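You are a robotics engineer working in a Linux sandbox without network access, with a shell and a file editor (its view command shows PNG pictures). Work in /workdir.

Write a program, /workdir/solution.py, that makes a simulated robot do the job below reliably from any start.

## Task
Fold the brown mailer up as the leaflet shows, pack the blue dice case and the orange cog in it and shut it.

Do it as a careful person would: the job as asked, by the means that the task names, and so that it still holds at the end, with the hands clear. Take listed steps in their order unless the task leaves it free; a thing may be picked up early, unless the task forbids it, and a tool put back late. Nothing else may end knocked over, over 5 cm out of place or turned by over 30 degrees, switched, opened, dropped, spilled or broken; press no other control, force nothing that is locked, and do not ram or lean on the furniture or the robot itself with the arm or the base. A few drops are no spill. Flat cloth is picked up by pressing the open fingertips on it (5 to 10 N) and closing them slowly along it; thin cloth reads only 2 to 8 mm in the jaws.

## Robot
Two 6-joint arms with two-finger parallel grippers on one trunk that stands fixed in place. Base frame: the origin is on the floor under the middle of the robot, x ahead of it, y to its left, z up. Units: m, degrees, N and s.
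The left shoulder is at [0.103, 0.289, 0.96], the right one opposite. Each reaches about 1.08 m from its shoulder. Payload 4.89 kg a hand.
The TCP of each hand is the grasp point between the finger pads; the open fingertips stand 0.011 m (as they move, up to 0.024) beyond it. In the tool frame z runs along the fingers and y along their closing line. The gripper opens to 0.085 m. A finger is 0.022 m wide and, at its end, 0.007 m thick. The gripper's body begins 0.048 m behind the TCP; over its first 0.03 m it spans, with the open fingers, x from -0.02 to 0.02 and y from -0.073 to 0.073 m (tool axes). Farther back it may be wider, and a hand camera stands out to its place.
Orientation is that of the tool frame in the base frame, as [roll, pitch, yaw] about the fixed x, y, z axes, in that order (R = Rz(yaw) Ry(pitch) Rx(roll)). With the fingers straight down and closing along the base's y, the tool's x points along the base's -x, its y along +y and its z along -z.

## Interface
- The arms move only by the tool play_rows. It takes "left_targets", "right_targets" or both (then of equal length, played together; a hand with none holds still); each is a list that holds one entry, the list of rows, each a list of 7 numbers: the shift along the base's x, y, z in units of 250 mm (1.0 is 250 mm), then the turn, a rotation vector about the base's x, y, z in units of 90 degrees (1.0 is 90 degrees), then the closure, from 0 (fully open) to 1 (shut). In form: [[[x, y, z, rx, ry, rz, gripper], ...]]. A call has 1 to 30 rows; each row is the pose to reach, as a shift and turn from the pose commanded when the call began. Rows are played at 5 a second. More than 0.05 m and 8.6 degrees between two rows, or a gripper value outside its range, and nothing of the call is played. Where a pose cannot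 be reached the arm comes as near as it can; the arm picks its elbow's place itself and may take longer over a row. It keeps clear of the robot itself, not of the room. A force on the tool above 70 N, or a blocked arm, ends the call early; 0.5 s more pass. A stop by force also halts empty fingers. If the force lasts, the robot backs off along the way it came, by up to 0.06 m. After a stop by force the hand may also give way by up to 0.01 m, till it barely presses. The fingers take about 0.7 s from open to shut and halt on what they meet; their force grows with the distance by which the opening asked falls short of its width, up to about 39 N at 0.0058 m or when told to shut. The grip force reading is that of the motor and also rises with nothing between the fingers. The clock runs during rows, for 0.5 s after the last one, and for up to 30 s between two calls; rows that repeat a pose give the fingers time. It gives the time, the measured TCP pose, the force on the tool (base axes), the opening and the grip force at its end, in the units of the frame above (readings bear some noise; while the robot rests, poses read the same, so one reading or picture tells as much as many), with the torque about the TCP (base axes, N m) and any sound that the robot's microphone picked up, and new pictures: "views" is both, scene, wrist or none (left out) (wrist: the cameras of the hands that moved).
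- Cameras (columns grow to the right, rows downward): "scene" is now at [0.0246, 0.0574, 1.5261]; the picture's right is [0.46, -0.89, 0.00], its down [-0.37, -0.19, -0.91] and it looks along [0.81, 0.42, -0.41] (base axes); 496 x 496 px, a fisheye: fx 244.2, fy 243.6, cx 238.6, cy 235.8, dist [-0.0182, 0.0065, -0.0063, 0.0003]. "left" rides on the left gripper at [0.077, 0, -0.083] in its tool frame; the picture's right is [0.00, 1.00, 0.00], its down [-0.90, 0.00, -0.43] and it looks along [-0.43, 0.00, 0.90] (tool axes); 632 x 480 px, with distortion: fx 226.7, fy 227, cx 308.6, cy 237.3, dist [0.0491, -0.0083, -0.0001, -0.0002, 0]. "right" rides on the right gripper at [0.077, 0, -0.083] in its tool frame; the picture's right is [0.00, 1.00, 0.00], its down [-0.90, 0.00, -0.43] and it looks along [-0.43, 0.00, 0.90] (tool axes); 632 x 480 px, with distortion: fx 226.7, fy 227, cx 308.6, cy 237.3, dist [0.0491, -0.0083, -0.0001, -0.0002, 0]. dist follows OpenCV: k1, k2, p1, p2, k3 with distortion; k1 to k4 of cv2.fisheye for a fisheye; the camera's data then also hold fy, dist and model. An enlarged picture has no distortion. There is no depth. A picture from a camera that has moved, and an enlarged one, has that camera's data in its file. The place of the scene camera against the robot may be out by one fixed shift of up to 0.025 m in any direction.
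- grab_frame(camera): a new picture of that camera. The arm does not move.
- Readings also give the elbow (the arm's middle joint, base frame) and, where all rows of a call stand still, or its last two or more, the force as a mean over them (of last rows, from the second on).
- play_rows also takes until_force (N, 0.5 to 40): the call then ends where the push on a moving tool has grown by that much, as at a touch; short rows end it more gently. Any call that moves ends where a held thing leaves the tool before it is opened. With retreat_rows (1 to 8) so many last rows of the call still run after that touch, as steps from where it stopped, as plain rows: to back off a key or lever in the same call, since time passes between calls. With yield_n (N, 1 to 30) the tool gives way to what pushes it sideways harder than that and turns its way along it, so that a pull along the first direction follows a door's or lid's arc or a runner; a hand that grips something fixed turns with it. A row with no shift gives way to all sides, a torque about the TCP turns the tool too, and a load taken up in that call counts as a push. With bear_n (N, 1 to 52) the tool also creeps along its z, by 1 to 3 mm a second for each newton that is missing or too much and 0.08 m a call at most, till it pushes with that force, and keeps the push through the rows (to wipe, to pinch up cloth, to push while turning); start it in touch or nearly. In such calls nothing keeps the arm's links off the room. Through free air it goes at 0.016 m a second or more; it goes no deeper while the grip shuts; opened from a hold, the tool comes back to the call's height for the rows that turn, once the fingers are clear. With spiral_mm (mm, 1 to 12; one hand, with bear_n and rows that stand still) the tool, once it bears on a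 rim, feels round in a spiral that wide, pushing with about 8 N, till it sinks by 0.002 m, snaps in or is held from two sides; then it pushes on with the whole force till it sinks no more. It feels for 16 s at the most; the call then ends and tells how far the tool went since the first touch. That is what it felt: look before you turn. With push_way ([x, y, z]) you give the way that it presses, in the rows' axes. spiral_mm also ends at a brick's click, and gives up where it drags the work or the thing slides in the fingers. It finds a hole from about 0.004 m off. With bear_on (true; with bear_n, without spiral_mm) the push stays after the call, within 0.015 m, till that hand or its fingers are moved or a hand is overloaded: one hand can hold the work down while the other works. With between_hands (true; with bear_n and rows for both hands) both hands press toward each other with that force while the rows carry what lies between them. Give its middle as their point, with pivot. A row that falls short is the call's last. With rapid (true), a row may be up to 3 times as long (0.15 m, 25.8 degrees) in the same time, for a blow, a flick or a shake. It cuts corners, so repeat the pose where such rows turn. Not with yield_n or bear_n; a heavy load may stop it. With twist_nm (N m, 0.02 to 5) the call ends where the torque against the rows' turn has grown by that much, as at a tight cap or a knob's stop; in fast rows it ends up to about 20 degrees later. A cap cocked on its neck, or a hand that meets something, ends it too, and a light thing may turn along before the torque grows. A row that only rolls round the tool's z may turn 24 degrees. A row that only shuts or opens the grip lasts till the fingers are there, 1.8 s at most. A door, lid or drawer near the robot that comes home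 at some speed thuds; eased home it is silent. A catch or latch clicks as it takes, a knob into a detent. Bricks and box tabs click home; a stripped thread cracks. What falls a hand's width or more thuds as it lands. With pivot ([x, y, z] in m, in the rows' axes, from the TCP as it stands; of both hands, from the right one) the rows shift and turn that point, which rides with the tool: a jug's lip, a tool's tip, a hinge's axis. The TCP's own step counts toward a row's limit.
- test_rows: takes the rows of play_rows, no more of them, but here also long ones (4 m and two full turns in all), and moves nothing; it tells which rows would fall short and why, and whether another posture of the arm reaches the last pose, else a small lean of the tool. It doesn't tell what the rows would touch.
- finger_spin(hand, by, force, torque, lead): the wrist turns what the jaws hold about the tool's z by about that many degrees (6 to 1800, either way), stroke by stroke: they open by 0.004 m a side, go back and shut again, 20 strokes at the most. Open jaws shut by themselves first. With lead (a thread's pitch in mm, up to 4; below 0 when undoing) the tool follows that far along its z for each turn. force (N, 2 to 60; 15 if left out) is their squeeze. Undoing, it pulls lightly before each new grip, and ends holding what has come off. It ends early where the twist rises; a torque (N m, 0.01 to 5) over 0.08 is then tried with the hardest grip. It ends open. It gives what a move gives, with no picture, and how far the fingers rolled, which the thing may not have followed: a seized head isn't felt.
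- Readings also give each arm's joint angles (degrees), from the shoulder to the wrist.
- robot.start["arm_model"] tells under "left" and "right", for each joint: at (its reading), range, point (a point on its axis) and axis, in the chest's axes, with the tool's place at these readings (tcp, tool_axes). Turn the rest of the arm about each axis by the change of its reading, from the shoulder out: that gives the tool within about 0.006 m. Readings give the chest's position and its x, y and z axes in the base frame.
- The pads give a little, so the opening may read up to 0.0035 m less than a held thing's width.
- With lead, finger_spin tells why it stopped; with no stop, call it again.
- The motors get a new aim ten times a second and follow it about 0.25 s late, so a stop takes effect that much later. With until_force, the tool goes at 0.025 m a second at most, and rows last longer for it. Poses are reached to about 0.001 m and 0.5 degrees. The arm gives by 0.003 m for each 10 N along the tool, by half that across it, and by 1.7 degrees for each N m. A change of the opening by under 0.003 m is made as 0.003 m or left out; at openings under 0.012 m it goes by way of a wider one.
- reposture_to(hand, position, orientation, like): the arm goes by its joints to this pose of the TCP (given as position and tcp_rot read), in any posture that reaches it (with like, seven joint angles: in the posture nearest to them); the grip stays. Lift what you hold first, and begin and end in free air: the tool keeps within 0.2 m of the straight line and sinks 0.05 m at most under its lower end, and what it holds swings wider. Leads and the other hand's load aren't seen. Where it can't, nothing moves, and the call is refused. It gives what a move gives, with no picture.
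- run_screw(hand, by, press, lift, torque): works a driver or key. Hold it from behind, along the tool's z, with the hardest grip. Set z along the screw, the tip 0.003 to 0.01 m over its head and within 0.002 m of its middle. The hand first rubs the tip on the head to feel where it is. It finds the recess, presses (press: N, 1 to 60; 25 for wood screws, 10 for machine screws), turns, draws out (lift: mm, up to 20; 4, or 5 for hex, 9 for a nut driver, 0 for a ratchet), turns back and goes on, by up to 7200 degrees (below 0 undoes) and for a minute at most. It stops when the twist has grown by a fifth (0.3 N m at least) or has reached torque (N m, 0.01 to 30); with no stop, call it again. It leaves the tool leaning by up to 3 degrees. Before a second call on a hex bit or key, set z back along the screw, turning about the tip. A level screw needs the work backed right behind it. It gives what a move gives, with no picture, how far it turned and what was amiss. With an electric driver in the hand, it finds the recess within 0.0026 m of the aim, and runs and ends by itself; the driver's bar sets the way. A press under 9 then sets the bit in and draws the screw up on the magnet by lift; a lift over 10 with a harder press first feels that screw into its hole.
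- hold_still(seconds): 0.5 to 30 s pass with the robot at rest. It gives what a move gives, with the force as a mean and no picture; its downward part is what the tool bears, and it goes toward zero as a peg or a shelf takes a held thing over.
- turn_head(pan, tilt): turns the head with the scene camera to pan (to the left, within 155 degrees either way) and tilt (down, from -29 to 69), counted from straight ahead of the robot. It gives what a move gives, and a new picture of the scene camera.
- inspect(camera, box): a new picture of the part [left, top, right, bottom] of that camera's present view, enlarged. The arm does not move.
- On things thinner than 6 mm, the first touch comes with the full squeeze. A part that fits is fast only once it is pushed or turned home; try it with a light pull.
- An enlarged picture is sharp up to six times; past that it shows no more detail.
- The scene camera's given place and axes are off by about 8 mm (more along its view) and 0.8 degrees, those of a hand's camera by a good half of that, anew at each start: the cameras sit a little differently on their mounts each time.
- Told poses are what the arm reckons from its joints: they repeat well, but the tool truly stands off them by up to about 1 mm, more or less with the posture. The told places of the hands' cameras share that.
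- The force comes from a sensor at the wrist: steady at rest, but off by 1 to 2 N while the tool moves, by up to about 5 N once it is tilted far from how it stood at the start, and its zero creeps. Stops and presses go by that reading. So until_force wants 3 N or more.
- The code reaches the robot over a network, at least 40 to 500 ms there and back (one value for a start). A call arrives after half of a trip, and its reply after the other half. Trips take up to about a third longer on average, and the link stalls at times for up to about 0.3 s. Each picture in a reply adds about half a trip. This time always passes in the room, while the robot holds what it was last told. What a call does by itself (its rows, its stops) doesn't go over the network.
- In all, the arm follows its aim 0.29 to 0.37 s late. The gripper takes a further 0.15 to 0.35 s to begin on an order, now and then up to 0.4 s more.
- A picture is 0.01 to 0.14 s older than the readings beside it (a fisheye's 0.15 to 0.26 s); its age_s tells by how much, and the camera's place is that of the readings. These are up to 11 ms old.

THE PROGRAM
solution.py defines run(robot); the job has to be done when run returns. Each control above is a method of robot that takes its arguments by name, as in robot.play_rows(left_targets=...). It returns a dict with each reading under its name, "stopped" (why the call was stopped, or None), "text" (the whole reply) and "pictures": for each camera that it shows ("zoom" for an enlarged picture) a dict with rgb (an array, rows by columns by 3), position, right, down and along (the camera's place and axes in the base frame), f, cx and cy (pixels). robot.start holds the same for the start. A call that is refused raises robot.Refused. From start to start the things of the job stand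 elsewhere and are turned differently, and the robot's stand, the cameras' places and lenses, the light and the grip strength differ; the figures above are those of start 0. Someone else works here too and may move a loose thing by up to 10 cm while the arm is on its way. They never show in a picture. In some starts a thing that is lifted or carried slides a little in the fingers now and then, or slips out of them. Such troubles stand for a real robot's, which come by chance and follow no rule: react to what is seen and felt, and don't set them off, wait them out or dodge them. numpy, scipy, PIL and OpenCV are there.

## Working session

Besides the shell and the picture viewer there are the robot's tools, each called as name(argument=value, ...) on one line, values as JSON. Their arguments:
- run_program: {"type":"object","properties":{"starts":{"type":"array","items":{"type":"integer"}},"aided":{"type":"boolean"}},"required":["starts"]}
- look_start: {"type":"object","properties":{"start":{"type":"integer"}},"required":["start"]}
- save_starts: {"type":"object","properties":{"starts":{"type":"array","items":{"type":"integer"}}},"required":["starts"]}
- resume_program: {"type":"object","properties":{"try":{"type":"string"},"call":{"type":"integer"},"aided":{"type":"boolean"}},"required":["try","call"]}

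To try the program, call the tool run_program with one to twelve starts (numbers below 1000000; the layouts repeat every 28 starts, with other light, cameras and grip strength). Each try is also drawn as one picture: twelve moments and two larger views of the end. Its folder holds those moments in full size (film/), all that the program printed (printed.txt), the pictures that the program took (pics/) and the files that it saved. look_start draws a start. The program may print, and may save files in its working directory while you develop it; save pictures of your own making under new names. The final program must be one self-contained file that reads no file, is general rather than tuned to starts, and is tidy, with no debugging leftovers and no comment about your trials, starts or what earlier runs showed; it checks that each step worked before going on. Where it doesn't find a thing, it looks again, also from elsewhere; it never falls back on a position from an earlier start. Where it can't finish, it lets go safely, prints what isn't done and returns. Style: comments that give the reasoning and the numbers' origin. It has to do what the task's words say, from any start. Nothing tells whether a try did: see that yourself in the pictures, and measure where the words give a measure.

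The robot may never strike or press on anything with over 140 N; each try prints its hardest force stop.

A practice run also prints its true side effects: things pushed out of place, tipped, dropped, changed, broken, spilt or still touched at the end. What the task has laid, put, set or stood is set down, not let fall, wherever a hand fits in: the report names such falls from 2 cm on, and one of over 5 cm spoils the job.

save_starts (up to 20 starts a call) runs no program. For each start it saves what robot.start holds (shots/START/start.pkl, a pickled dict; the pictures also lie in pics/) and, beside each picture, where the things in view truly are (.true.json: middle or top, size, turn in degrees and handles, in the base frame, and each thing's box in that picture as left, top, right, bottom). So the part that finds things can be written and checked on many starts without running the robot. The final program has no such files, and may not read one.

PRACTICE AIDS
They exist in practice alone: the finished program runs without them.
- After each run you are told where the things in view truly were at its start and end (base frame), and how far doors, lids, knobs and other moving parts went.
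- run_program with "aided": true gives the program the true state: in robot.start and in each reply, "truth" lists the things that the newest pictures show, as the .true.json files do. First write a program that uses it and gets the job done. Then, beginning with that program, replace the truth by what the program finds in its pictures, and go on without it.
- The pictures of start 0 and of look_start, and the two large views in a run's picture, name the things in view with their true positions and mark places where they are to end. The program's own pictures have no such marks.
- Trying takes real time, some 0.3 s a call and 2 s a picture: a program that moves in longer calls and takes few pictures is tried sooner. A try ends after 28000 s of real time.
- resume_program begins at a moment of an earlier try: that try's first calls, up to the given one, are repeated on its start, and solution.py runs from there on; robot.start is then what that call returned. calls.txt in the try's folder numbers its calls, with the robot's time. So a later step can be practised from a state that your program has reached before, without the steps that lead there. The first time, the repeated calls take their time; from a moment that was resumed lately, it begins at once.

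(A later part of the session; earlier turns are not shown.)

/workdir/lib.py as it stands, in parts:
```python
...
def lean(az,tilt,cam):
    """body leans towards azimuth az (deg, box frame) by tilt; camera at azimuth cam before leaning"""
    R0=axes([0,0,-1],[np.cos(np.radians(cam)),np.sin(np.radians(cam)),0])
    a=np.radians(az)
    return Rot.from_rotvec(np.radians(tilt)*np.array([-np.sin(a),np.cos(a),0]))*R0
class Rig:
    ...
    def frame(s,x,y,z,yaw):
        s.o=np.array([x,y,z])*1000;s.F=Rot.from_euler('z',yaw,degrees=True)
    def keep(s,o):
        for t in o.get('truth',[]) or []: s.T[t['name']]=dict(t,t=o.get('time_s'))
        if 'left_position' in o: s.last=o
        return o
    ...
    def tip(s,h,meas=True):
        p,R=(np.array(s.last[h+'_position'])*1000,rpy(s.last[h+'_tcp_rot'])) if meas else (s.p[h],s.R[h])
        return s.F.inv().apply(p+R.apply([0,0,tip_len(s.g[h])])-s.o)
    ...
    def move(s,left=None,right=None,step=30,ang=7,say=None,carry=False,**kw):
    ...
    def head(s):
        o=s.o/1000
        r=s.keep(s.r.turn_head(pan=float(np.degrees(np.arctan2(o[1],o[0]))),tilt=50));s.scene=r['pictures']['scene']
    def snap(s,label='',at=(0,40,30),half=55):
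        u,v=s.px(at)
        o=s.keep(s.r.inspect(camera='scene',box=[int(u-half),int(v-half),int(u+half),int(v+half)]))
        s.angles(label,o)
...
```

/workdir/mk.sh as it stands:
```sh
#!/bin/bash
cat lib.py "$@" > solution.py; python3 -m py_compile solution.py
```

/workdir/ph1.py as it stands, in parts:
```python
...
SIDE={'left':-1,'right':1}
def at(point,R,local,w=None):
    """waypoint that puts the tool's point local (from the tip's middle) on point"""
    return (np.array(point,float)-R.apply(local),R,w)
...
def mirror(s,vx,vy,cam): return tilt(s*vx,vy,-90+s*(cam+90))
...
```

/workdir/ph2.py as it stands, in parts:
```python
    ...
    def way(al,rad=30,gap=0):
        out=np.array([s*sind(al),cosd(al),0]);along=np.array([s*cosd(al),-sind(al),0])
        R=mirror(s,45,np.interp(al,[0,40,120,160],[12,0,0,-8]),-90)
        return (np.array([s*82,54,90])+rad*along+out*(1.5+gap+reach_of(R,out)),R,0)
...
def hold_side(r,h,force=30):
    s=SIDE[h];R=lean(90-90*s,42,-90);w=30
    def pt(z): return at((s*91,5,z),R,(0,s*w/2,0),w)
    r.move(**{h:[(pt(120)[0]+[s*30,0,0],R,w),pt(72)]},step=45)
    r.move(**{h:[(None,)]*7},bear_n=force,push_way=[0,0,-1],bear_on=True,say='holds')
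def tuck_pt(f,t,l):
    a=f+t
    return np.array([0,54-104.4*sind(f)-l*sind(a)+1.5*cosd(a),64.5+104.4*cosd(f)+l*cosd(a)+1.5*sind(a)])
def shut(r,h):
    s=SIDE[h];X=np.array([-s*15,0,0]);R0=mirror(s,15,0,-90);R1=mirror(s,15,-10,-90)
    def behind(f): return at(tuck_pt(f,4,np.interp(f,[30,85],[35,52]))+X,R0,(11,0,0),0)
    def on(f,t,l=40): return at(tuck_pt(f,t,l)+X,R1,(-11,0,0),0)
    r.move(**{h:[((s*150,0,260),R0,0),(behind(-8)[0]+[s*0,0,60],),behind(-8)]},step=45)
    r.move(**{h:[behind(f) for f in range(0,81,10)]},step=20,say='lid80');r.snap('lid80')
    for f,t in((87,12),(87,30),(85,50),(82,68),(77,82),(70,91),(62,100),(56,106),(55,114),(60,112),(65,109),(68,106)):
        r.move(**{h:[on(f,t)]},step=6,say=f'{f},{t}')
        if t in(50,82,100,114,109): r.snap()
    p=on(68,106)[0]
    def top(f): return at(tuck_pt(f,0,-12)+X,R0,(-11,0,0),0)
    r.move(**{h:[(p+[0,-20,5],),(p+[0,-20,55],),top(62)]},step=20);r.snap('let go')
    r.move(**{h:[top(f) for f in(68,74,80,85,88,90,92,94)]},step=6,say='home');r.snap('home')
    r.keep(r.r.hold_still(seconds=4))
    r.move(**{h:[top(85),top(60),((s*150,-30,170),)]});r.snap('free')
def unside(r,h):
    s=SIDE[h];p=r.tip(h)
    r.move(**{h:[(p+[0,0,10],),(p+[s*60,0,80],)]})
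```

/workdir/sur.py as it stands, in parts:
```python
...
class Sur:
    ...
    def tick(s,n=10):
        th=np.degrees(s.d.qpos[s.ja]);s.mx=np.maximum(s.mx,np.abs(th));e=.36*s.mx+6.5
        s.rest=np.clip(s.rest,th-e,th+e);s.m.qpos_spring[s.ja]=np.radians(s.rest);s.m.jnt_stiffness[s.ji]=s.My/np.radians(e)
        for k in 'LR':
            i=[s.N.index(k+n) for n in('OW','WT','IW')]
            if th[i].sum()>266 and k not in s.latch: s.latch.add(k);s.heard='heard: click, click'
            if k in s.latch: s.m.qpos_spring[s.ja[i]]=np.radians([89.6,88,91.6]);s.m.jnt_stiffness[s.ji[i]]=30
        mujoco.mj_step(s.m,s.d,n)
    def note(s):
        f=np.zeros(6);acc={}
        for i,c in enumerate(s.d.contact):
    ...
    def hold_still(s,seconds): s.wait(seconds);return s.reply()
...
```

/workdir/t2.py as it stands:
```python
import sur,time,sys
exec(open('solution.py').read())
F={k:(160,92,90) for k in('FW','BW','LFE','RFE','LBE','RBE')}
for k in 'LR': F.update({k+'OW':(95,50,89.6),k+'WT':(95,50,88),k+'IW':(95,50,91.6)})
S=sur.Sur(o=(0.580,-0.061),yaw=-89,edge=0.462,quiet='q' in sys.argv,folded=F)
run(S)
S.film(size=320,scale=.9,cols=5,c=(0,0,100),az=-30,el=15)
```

resume_program(try="026_start5", call=160, aided=true)

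```text
start 5: the program ran to its end; ended at 412 s after 35 calls; force stops 0; side effects: none; picture: runs/027_start5/film.png
truly, at the start (base frame, m): brown mailer middle [0.642, -0.033, 0.741], turned -90.0 degrees; blue dice case middle [0.807, -0.295, 0.749], turned -178.0 degrees; brown mailer inside top [0.646, -0.033, 0.743], turned -90.0 degrees; orange cog middle [0.825, 0.233, 0.748], turned 151.0 degrees; brown mailer right inner wall middle [0.641, -0.227, 0.741], turned to 0.0 degrees (shut 90.0, open 0.0); brown mailer right wall top middle [0.641, -0.193, 0.741], turned to 0.0 degrees (shut 90.0, open 0.0); brown mailer right back ear middle [0.726, -0.147, 0.741], turned to 0.0 degrees (shut 90.0, open 0.0); brown mailer right outer wall middle [0.641, -0.158, 0.741], turned to -0.0 degrees (shut 90.0, open 0.0); brown mailer right lid wing middle [0.811, -0.138, 0.741], turned to 0.0 degrees (shut 90.0, open 0.0); brown mailer right front ear middle [0.557, -0.146, 0.741], turned to -0.0 degrees (shut 90.0, open 0.0); brown mailer left inner wall middle [0.642, 0.161, 0.741], turned to 0.0 degrees (shut 90.0, open 0.0); brown mailer left wall top middle [0.642, 0.127, 0.741], turned to 0.0 degrees (shut 90.0, open 0.0); brown mailer left outer wall middle [0.642, 0.092, 0.741], turned to -0.0 degrees (shut 90.0, open 0.0); brown mailer left front ear middle [0.558, 0.081, 0.741], turned to -0.0 degrees (shut 90.0, open 0.0); brown mailer left back ear middle [0.726, 0.081, 0.741], turned to 0.0 degrees (shut 90.0, open 0.0); brown mailer back wall middle [0.727, -0.033, 0.741], turned to -0.0 degrees (shut 90.0, open 0.0)
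truly, at the end (base frame, m): brown mailer middle [0.583, -0.061, 0.741], turned -88.0 degrees; blue dice case middle [0.807, -0.295, 0.749], turned -178.0 degrees; brown mailer inside top [0.587, -0.061, 0.743], turned -88.0 degrees; orange cog middle [0.825, 0.233, 0.748], turned 151.0 degrees; brown mailer left wall top middle [0.579, 0.029, 0.805], turned to 87.9 degrees (shut 90.0, open 0.0); brown mailer left lid wing middle [0.576, 0.019, 0.815], turned to 94.9 degrees (shut 90.0, open 0.0); brown mailer left outer wall middle [0.579, 0.033, 0.773], turned to 89.6 degrees (shut 90.0, open 0.0); brown mailer right lid wing middle [0.583, -0.144, 0.815], turned to 88.3 degrees (shut 90.0, open 0.0); brown mailer left inner wall middle [0.579, 0.026, 0.774], turned to 91.4 degrees (shut 90.0, open 0.0); brown mailer right wall top middle [0.587, -0.151, 0.805], turned to 89.3 degrees (shut 90.0, open 0.0); brown mailer left front ear middle [0.549, 0.028, 0.771], turned to 89.5 degrees (shut 90.0, open 0.0); brown mailer tuck flap middle [0.523, -0.063, 0.872], turned to 17.6 degrees (shut 90.0, open 0.0); brown mailer right outer wall middle [0.587, -0.154, 0.773], turned to 89.6 degrees (shut 90.0, open 0.0); brown mailer right inner wall middle [0.587, -0.147, 0.774], turned to 90.1 degrees (shut 90.0, open 0.0); brown mailer lid middle [0.593, -0.06, 0.834], turned to 54.7 degrees (shut 90.0, open 0.0); brown mailer back wall middle [0.636, -0.058, 0.773], turned to 90.9 degrees (shut 90.0, open 0.0)
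truly, parts that move: brown mailer right inner wall turns from 90 (shut) to 0 (open) degrees: 0 at the start, 0 to 90.1 on the way, 90.1 at the end; brown mailer right wall top turns from 90 (shut) to 0 (open) degrees: 0 at the start, 0 to 89.3 on the way, 89.3 at the end; brown mailer right back ear turns from 90 (shut) to 0 (open) degrees: 0 at the start, 0 to 0 on the way, 0 at the end; brown mailer right outer wall turns from 90 (shut) to 0 (open) degrees: -0 at the start, -0 to 89.6 on the way, 89.6 at the end; brown mailer right lid wing turns from 90 (shut) to 0 (open) degrees: 0 at the start, 0 to 149.4 on the way, 88.3 at the end; brown mailer right front ear turns from 90 (shut) to 0 (open) degrees: -0 at the start, -0 to -0 on the way, -0 at the end; brown mailer left inner wall turns from 90 (shut) to 0 (open) degrees: 0 at the start, 0 to 94.1 on the way, 91.4 at the end; brown mailer left wall top turns from 90 (shut) to 0 (open) degrees: 0 at the start, 0 to 87.9 on the way, 87.9 at the end
holds t=355.8 | l tip [-102.2, 4.8, 52.1] F [0.4, -6.2, 27.6] w 34.7
  #  BW=89 LLW=95 L=-1 RLW=86 [([0.0, 0.0, 1.0], -89.0, 0)]
lid80 t=365.4 | r tip [-15.2, -88.0, 90.4] F [1.5, 0.7, -0.7] w 0.0
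  # lid80 BW=91 LLW=95 L=79 RLW=89 TF=3 [([0.0, 0.0, 1.0], -89.0, 0)]
87,12 t=367.6 | r tip [-15.2, -101.0, 64.6] F [1.4, 0.9, -0.1] w 0.0
87,30 t=369.1 | r tip [-15.1, -98.7, 53.2] F [0.7, -3.5, 3.5] w 0.0
85,50 t=370.4 | r tip [-14.9, -93.6, 44.9] F [2.9, -7.0, 1.8] w 0.0
  #  BW=91 LLW=95 L=87 RLW=89 TF=38 [([0.0, 1.0, 1.0], -89.0, 0)]
82,68 t=372.0 | r tip [-15.0, -84.6, 43.4] F [3.3, -8.7, 0.6] w 0.0
77,82 t=373.3 | r tip [-15.1, -77.7, 48.9] F [1.6, -7.5, -0.3] w 0.0
  #  BW=91 LLW=95 L=86 RLW=89 TF=47 [([0.0, 5.0, 1.0], -88.0, 0)]
70,91 t=375.1 | r tip [-15.2, -70.4, 61.5] F [1.2, -1.4, -1.4] w 0.0
62,100 t=376.6 | r tip [-14.9, -62.4, 74.3] F [1.5, -0.3, -1.5] w 0.0
  #  BW=90 LLW=95 L=83 RLW=89 TF=24 [([0.0, 5.0, 1.0], -88.0, 0)]
56,106 t=378.2 | r tip [-15.0, -57.2, 83.6] F [1.6, -0.7, -1.3] w 0.0
55,114 t=379.3 | r tip [-15.3, -51.7, 84.1] F [1.7, -1.6, -0.9] w 0.0
  #  BW=90 LLW=95 L=80 RLW=89 TF=23 [([0.0, 5.0, 1.0], -88.0, 0)]
60,112 t=381.0 | r tip [-15.2, -54.6, 76.4] F [2.2, 0.2, -0.6] w 0.0
65,109 t=382.2 | r tip [-15.4, -57.3, 67.5] F [1.4, 1.0, -1.7] w 0.0
  #  BW=91 LLW=95 L=87 RLW=89 TF=23 [([0.0, 5.0, 1.0], -88.0, 0)]
68,106 t=383.7 | r tip [-15.2, -57.9, 65.9] F [2.4, 1.7, 5.0] w 0.0
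  # let go BW=91 LLW=95 L=65 RLW=88 TF=22 [([0.0, 5.0, 1.0], -88.0, 0)]
home t=389.8 | r tip [-15.5, -48.9, 67.4] F [2.4, -3.1, 16.9] w 0.0
  # home BW=91 LLW=95 L=88 RLW=89 TF=15 [([0.0, 5.0, 1.0], -88.0, 0)]
  # free BW=91 LLW=95 L=55 RLW=88 TF=18 [([0.0, 5.0, 1.0], -88.0, 0)]
  # end BW=91 LLW=95 L=55 RLW=88 TF=18 [([-1.0, 4.0, 1.0], -88.0, 0)]
  # end BW=91 LLW=95 L=55 RLW=88 TF=18 [([-1.0, 4.0, 1.0], -88.0, 0)]
```

```bash
cd /workdir
python3 - <<'EOF'
s=open('/workdir/ph2.py').read()
a=s.index("def shut(");b=s.index("def unside")
s=s[:a]+'''def crease_tuck(r,h):
    s=SIDE[h];R=lean(0,0,-90+s*30);w=20
    def on(f,t,dz=0): return (tuck_pt(f,t,56)+[0,0,dz],R,w)
    r.move(**{h:[((s*170,20,250),R,w),on(0,0,25),on(0,0,4)]},step=45)
    r.move(**{h:[on(0,0,-3),on(4,1.5,-3.5),on(8,4,-3.5)]},step=5,say='caught');r.snap('caught')
    r.move(**{h:[on(10,10,-8),on(11,20,-7),on(12,35,-5)]},step=4,say='buckled');r.snap('buckled')
    r.move(**{h:[on(13,50,-3),on(14,65,-3),on(15,76,-3)]+[(None,)]*12},step=8,say='bent');r.snap('bent')
    r.move(**{h:[on(10,60),on(5,35,10),on(3,30,25)]},step=15);r.snap('tuck rest')
def shut(r,h):
    s=SIDE[h];X=np.array([-s*0,0,0]);R0=mirror(s,15,0,-90);R1=mirror(s,10,-10,-90)
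    def on(f,t,l=39): return at(tuck_pt(f,t,l)+X,R1,(-11,0,0),0)
    def first(f,t): return at(tuck_pt(f,t,50)+X,R1,(0,0,0),0)
    p=on(6,94)[0]
    r.move(**{h:[(p+[0,0,70],R1,0),(p+[0,0,40],),(p,)]},step=12,say='on face');r.snap()
    for way in(((10,108),(20,112)),((35,114),(48,116)),((54,117),),((60,114),),((66,110),(71,106))):
        r.move(**{h:[on(*a) for a in way]},step=8,say=f'{way[-1]}');r.snap()
    p=r.tip(h,False)
    def top(f): return at(tuck_pt(f,0,-12)+X,R0,(-11,0,0),0)
    r.move(**{h:[(p+[0,-20,5],),(p+[0,-20,55],),top(62)]},step=20);r.snap('let go')
    r.move(**{h:[top(f) for f in(68,74,80,85,88,90,92,94)]},step=6,say='home');r.snap('home')
    r.keep(r.r.hold_still(seconds=4))
    r.move(**{h:[top(85),top(60),((s*150,-30,170),)]});r.snap('free')
'''+s[b:]
open('/workdir/ph2.py','w').write(s)
s=open('/workdir/sur.py').read()
s=s.replace("s.m.jnt_stiffness[s.ji[i]]=30\n","s.m.jnt_stiffness[s.ji[i]]=30\n        if s.latch:\n            i=[s.N.index(n) for n in('FW','BW')];s.m.qpos_spring[s.ja[i]]=np.radians(90);s.m.jnt_stiffness[s.ji[i]]=15\n")
open('/workdir/sur.py','w').write(s)
s=open('/workdir/t2.py').read()
s=s.replace("S=sur.Sur(o=(0.580,-0.061)","F.update(LLW=(160,93,93),RLW=(160,88,88))\nS=sur.Sur(o=(0.579,-0.062)")
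open('/workdir/t2.py','w').write(s)
EOF
cat > e8.py <<'EOF'
def run(robot):
    r=Rig(robot);r.frame(0.579,-0.062,0.74,-89);r.head()
    hold_side(r,'left');crease_tuck(r,'right');shut(r,'right');unside(r,'left');r.snap('end');r.keep(robot.hold_still(seconds=10));r.snap('end')
EOF
cat > flt.sh <<'EOF'
sed -E 's/[LR][FB]E\/(floor|[LR][OI]W|[LR]WT):[0-9]+ ?//g; s/[BF]W\/[LR](IW|WT):[0-9]+ ?//g; s/np.float64//' | grep -v "~ *$" | cut -c1-${1:-130}
EOF
./mk.sh ph1.py ph2.py e8.py; python3 t2.py 2>&1 | bash flt.sh
```

```text
      ~ LWT/l.pad-:30
holds t=4.5 | l tip [-102.2, 5.0, 55.1] F [-1.2, 0.0, 30.0] w 31.5
      ~ LWT/l.pad-:30
      ~ LWT/l.pad-:30 TF/r.pad+:5 TF/r.pad-:7
caught t=9.1 | r tip [0.1, 29.2, 222.9] F [0.3, -0.2, 8.6] w 20.0
  # caught BW=91 LLW=93 L=8 RLW=88 TF=3 [([0.0, 0.0, 2.0], (-89.0), 0.0)]
      ~ LWT/l.pad-:32 TF/r.pad+:11 TF/r.pad-:11
buckled t=12.2 | r tip [0.1, -10.9, 208.8] F [0.4, -8.1, 20.6] w 20.0
  # buckled BW=89 LLW=93 L=24 RLW=88 TF=8 [([0.0, 0.0, 2.0], (-89.0), 0.1)]
      ~ LWT/l.pad-:31 TF/r.pad+:11 TF/r.pad-:12
bent t=16.5 | r tip [0.1, -30.2, 164.9] F [0.1, -2.9, 5.2] w 19.9
  # bent BW=90 LLW=93 L=19 RLW=88 TF=71 [([0.0, 0.0, 2.0], (-88.9), 0.1)]
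      ~ LWT/l.pad-:30 TF/r.pad+:2 TF/r.pad-:2
  # tuck rest BW=90 LLW=93 L=11 RLW=88 TF=40 [([0.0, 0.0, 2.0], (-88.9), 0.1)]
      ~ LWT/l.pad-:30 TF/r.pad-:6
on face t=21.3 | r tip [-0.1, -7.7, 162.5] F [0.1, -3.2, 3.7] w -0.0
  #  BW=89 LLW=93 L=7 RLW=88 TF=93 [([0.0, 0.0, 2.0], (-88.9), 0.1)]
      ~ LWT/l.pad-:30 TF/r.pad-:6
(20, 112) t=22.8 | r tip [-0.1, -23.6, 137.6] F [0.2, -2.8, 4.8] w -0.0
  #  BW=90 LLW=93 L=19 RLW=88 TF=110 [([0.0, 0.0, 2.0], (-88.9), 0.1)]
      ~ LWT/l.pad-:30 TF/r.pad-:5
(48, 116) t=24.7 | r tip [-0.1, -48.2, 96.9] F [0.2, -4.1, 4.0] w -0.0
  #  BW=90 LLW=93 L=46 RLW=88 TF=113 [([0.0, 0.0, 2.0], (-88.8), 0.1)]
      ~ LWT/l.pad-:30 TF/r.pad-:5
(54, 117) t=25.6 | r tip [-0.1, -50.6, 87.0] F [0.2, -4.4, 3.6] w -0.0
  #  BW=90 LLW=93 L=52 RLW=88 TF=114 [([0.0, 1.0, 2.0], (-88.8), 0.1)]
      ~ LWT/l.pad-:30 TF/r.pad-:5
(60, 114) t=26.5 | r tip [-0.1, -54.5, 77.3] F [0.2, -4.3, 3.0] w -0.0
  #  BW=90 LLW=93 L=58 RLW=88 TF=111 [([0.0, 1.0, 2.0], (-88.8), 0.1)]
      ~ FW/r.pad-:15 LWT/l.pad-:30 TF/r.pad-:5
(71, 106) t=27.8 | r tip [0.1, -59.9, 64.5] F [0.5, -2.3, 17.5] w -0.2
  #  BW=90 LLW=93 L=65 RLW=89 TF=105 [([0.0, 1.0, 2.0], (-88.7), 0.0)]
      ~ FW/TF:3 FW/r.pad-:12 LWT/l.pad-:30 TF/r.fol-:0 TF/r.pad+:3 TF/r.pad-:5 TF/r.spr-:2
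  # let go BW=89 LLW=93 L=21 RLW=88 TF=100 [([0.0, 1.0, 2.0], (-88.7), 0.1)]
      ~ FW/r.pad-:18 LWT/l.pad-:30 TF/r.pad+:3 TF/r.pad-:1 TF/r.spr-:5
home t=32.8 | r tip [0.2, -51.1, 65.9] F [0.4, -4.8, 16.7] w -0.2
  # home BW=89 LLW=93 L=43 RLW=88 TF=115 [([0.0, 1.0, 1.0], (-88.6), 0.0)]
      ~ FW/r.pad-:5 LWT/l.pad-:30 TF/r.fin+:3 TF/r.fol-:4 TF/r.pad+:5 TF/r.pad-:1 TF/r.spr-:5
  # free BW=90 LLW=93 L=36 RLW=88 TF=68 [([0.0, 1.0, 2.0], (-88.5), 0.1)]
      ~ LWT/l.pad-:16
  # end BW=90 LLW=93 L=36 RLW=88 TF=68 [([0.0, 1.0, 1.0], (-88.5), 0.0)]
  # end BW=90 LLW=93 L=36 RLW=88 TF=68 [([0.0, 1.0, 1.0], (-88.5), 0.0)]
```

```bash
cd /workdir && ls && cat lib.py && cat mk.sh
```

```text
__pycache__
cam.py
e1.py
e2.py
e3.py
e4.py
e5.py
e6.py
e7.py
e8.py
flt.sh
lib.py
mk.sh
model.py
mont.py
notes
o1.py
o2.py
o3.py
opt.py
ph1.py
ph2.py
pics
runs
shots
solution.py
start0
sur.py
t.py
t2.py
import numpy as np, json, re
from scipy.spatial.transform import Rotation as Rot
def rpy(v): return Rot.from_euler('xyz',v,degrees=True)
def unit(v):
    v=np.array(v,float); return v/np.linalg.norm(v)
def tip_len(w):
    return 11+np.sqrt(57.5**2-(37-(85-w)/2)**2)-44
def axes(z,x):
    """tool rotation: fingers along z, camera side towards x"""
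    z=unit(z);x=np.array(x,float);x=unit(x-z*(x@z))
    return Rot.from_matrix(np.c_[x,np.cross(z,x),z])
def lean(az,tilt,cam):
    """body leans towards azimuth az (deg, box frame) by tilt; camera at azimuth cam before leaning"""
    R0=axes([0,0,-1],[np.cos(np.radians(cam)),np.sin(np.radians(cam)),0])
    a=np.radians(az)
    return Rot.from_rotvec(np.radians(tilt)*np.array([-np.sin(a),np.cos(a),0]))*R0
class Rig:
    def __init__(s,robot):
        s.r=robot; s.last=robot.start; s.T={}
        s.p={};s.R={};s.g={};s.unsure=set();s.heard=''
        for h in('left','right'):
            s.sync(h); w=s.last[h+'_grip_width']*1000; s.g[h]=0 if w<1.5 else min(85,w)
        s.keep(robot.start)
        s.o=np.zeros(3);s.F=Rot.identity()
    def frame(s,x,y,z,yaw):
        s.o=np.array([x,y,z])*1000;s.F=Rot.from_euler('z',yaw,degrees=True)
    def keep(s,o):
        for t in o.get('truth',[]) or []: s.T[t['name']]=dict(t,t=o.get('time_s'))
        if 'left_position' in o: s.last=o
        return o
    def sync(s,h):
        s.p[h]=np.array(s.last[h+'_position'])*1000;s.R[h]=rpy(s.last[h+'_tcp_rot'])
    def tip(s,h,meas=True):
        p,R=(np.array(s.last[h+'_position'])*1000,rpy(s.last[h+'_tcp_rot'])) if meas else (s.p[h],s.R[h])
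        return s.F.inv().apply(p+R.apply([0,0,tip_len(s.g[h])])-s.o)
    def rot(s,h): return s.F.inv()*s.R[h]
    def force(s,h): return s.F.inv().apply(s.last[h+'_contact_force'])
    def _rows(s,h,way):
        """way: list of (tip pos, R or None, opening or None) in box frame -> base poses"""
        out=[];R=s.rot(h);g=s.g[h];p=s.tip(h,False)
        for w in way:
            w=tuple(w)+(None,)*(3-len(w))
            p=p if w[0] is None else np.array(w[0],float)
            R=R if w[1] is None else w[1]; g=g if w[2] is None else w[2]
            out.append((p,R,g))
        return out
    def move(s,left=None,right=None,step=30,ang=7,say=None,carry=False,**kw):
        ways={h:s._rows(h,w) for h,w in(('left',left),('right',right)) if w is not None}
        n=max(len(w) for w in ways.values())
        for h in ways: ways[h]+= [ways[h][-1]]*(n-len(ways[h]))
        cur={h:(s.tip(h,False),s.rot(h),s.g[h]) for h in ways}
        seq={h:[] for h in ways}
        for i in range(n):
            m=1
            for h in ways:
                a,b=cur[h],ways[h][i]
                m=max(m,np.linalg.norm(b[0]-a[0])/step,np.degrees((b[1]*a[1].inv()).magnitude())/ang)
            m=int(np.ceil(m-1e-6))
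            for h in ways:
                a,b=cur[h],ways[h][i];w=(b[1]*a[1].inv()).as_rotvec()
                for k in range(1,m+1):
                    t=k/m;R=s.F*Rot.from_rotvec(w*t)*a[1];g=a[2]+(b[2]-a[2])*t
                    seq[h].append((s.o+s.F.apply(a[0]+(b[0]-a[0])*t)-R.apply([0,0,tip_len(g)]),R,g))
                cur[h]=b
        N=len(next(iter(seq.values())));views=kw.pop('views',None)
        if 'push_way' in kw: kw['push_way']=[float(v) for v in s.F.apply(kw['push_way'])]
        i=0
        while i<N:
            j=min(N,i+30);i0=i
            for h in seq:
                for k in range(i,j):
                    if np.degrees((seq[h][k][1]*s.R[h].inv()).magnitude())>170: j=k;break
            a={h+'_targets':[[[float(v) for v in list((p-s.p[h])/250)+list((R*s.R[h].inv()).as_rotvec()/(np.pi/2))+[min(1,max(0,1-g/85))]] for p,R,g in seq[h][i:j]]] for h in seq}
            if j==N and views: a['views']=views
            o=s.keep(s.r.play_rows(**a,**kw))
            for h in seq: s.p[h],s.R[h],s.g[h]=seq[h][j-1]
            i=j
            extra=[l for l in o['text'].split('\n') if not l.startswith(('left_','right_','chest','head','time_s','left joints','right joints'))]
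            s.heard+=' '.join(l for l in extra if 'heard' in l)
            if extra: print('   !',[e[:110] for e in extra])
            for h in seq:
                if h in s.unsure and np.linalg.norm(o[h+'_contact_force'])<4: s.sync(h);s.unsure.discard(h)
            if o['stopped'] or 'bear_n' in kw or 'yield_n' in kw:
                for h in seq:
                    s.sync(h)
                    if not o['stopped']: s.p[h]-=.45*np.array(o[h+'_contact_force']);s.unsure.add(h)
                if o['stopped'] and 'held thing' in o['text'] and not carry:
                    i=i0+int(re.search(r'stopped in row (\d+)',o['text']).group(1))-1
                elif o['stopped']: break
        if say is not None: s.say(say,list(seq))
        return o
    def say(s,label,hs=('left','right')):
        print(f"{label} t={s.last['time_s']}",*[f"| {h[0]} tip {np.round(s.tip(h),1).tolist()} F {np.round(s.force(h),1).tolist()} w {s.last[h+'_grip_width']*1000:.1f}" for h in hs])
    def px(s,P):
        c=s.scene;P=(s.o+s.F.apply(P))/1000-c['position']
        x=P@c['right'];y=P@c['down'];z=P@c['along'];d=c['dist']
        r=np.hypot(x,y);th=np.arctan2(r,z);td=th*(1+d[0]*th**2+d[1]*th**4+d[2]*th**6+d[3]*th**8)
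        return np.array([x*td/r*c['f']+c['cx'],y*td/r*c['fy']+c['cy']])
    def head(s):
        o=s.o/1000
        r=s.keep(s.r.turn_head(pan=float(np.degrees(np.arctan2(o[1],o[0]))),tilt=50));s.scene=r['pictures']['scene']
    def snap(s,label='',at=(0,40,30),half=55):
        u,v=s.px(at)
        o=s.keep(s.r.inspect(camera='scene',box=[int(u-half),int(v-half),int(u+half),int(v+half)]))
        s.angles(label,o)
    def angles(s,label,o):
        A={t['name'][13:]:t['now'] for t in o.get('truth',[]) if 'now' in t}
        b=[t for t in o.get('truth',[]) if t['name']=='brown mailer']
        sh=lambda k:''.join(w[0] for w in k.split()).upper()
        print('  #',label,' '.join(f'{sh(k)}={v:.0f}' for k,v in sorted(A.items()) if abs(v)>=0.5 and not(abs(v-90)<5.5 and sh(k) not in('L','TF','LLW','RLW','BW'))),[(np.round(s.F.inv().apply(np.array(t['centre'])*1000-s.o)).tolist(),t['yaw'],t['tilt']) for t in b])
    def frame_truth(s):
        t=s.T['brown mailer'];s.frame(t['centre'][0],t['centre'][1],0.740,t['yaw'])
#!/bin/bash
cat lib.py "$@" > solution.py; python3 -m py_compile solution.py
```

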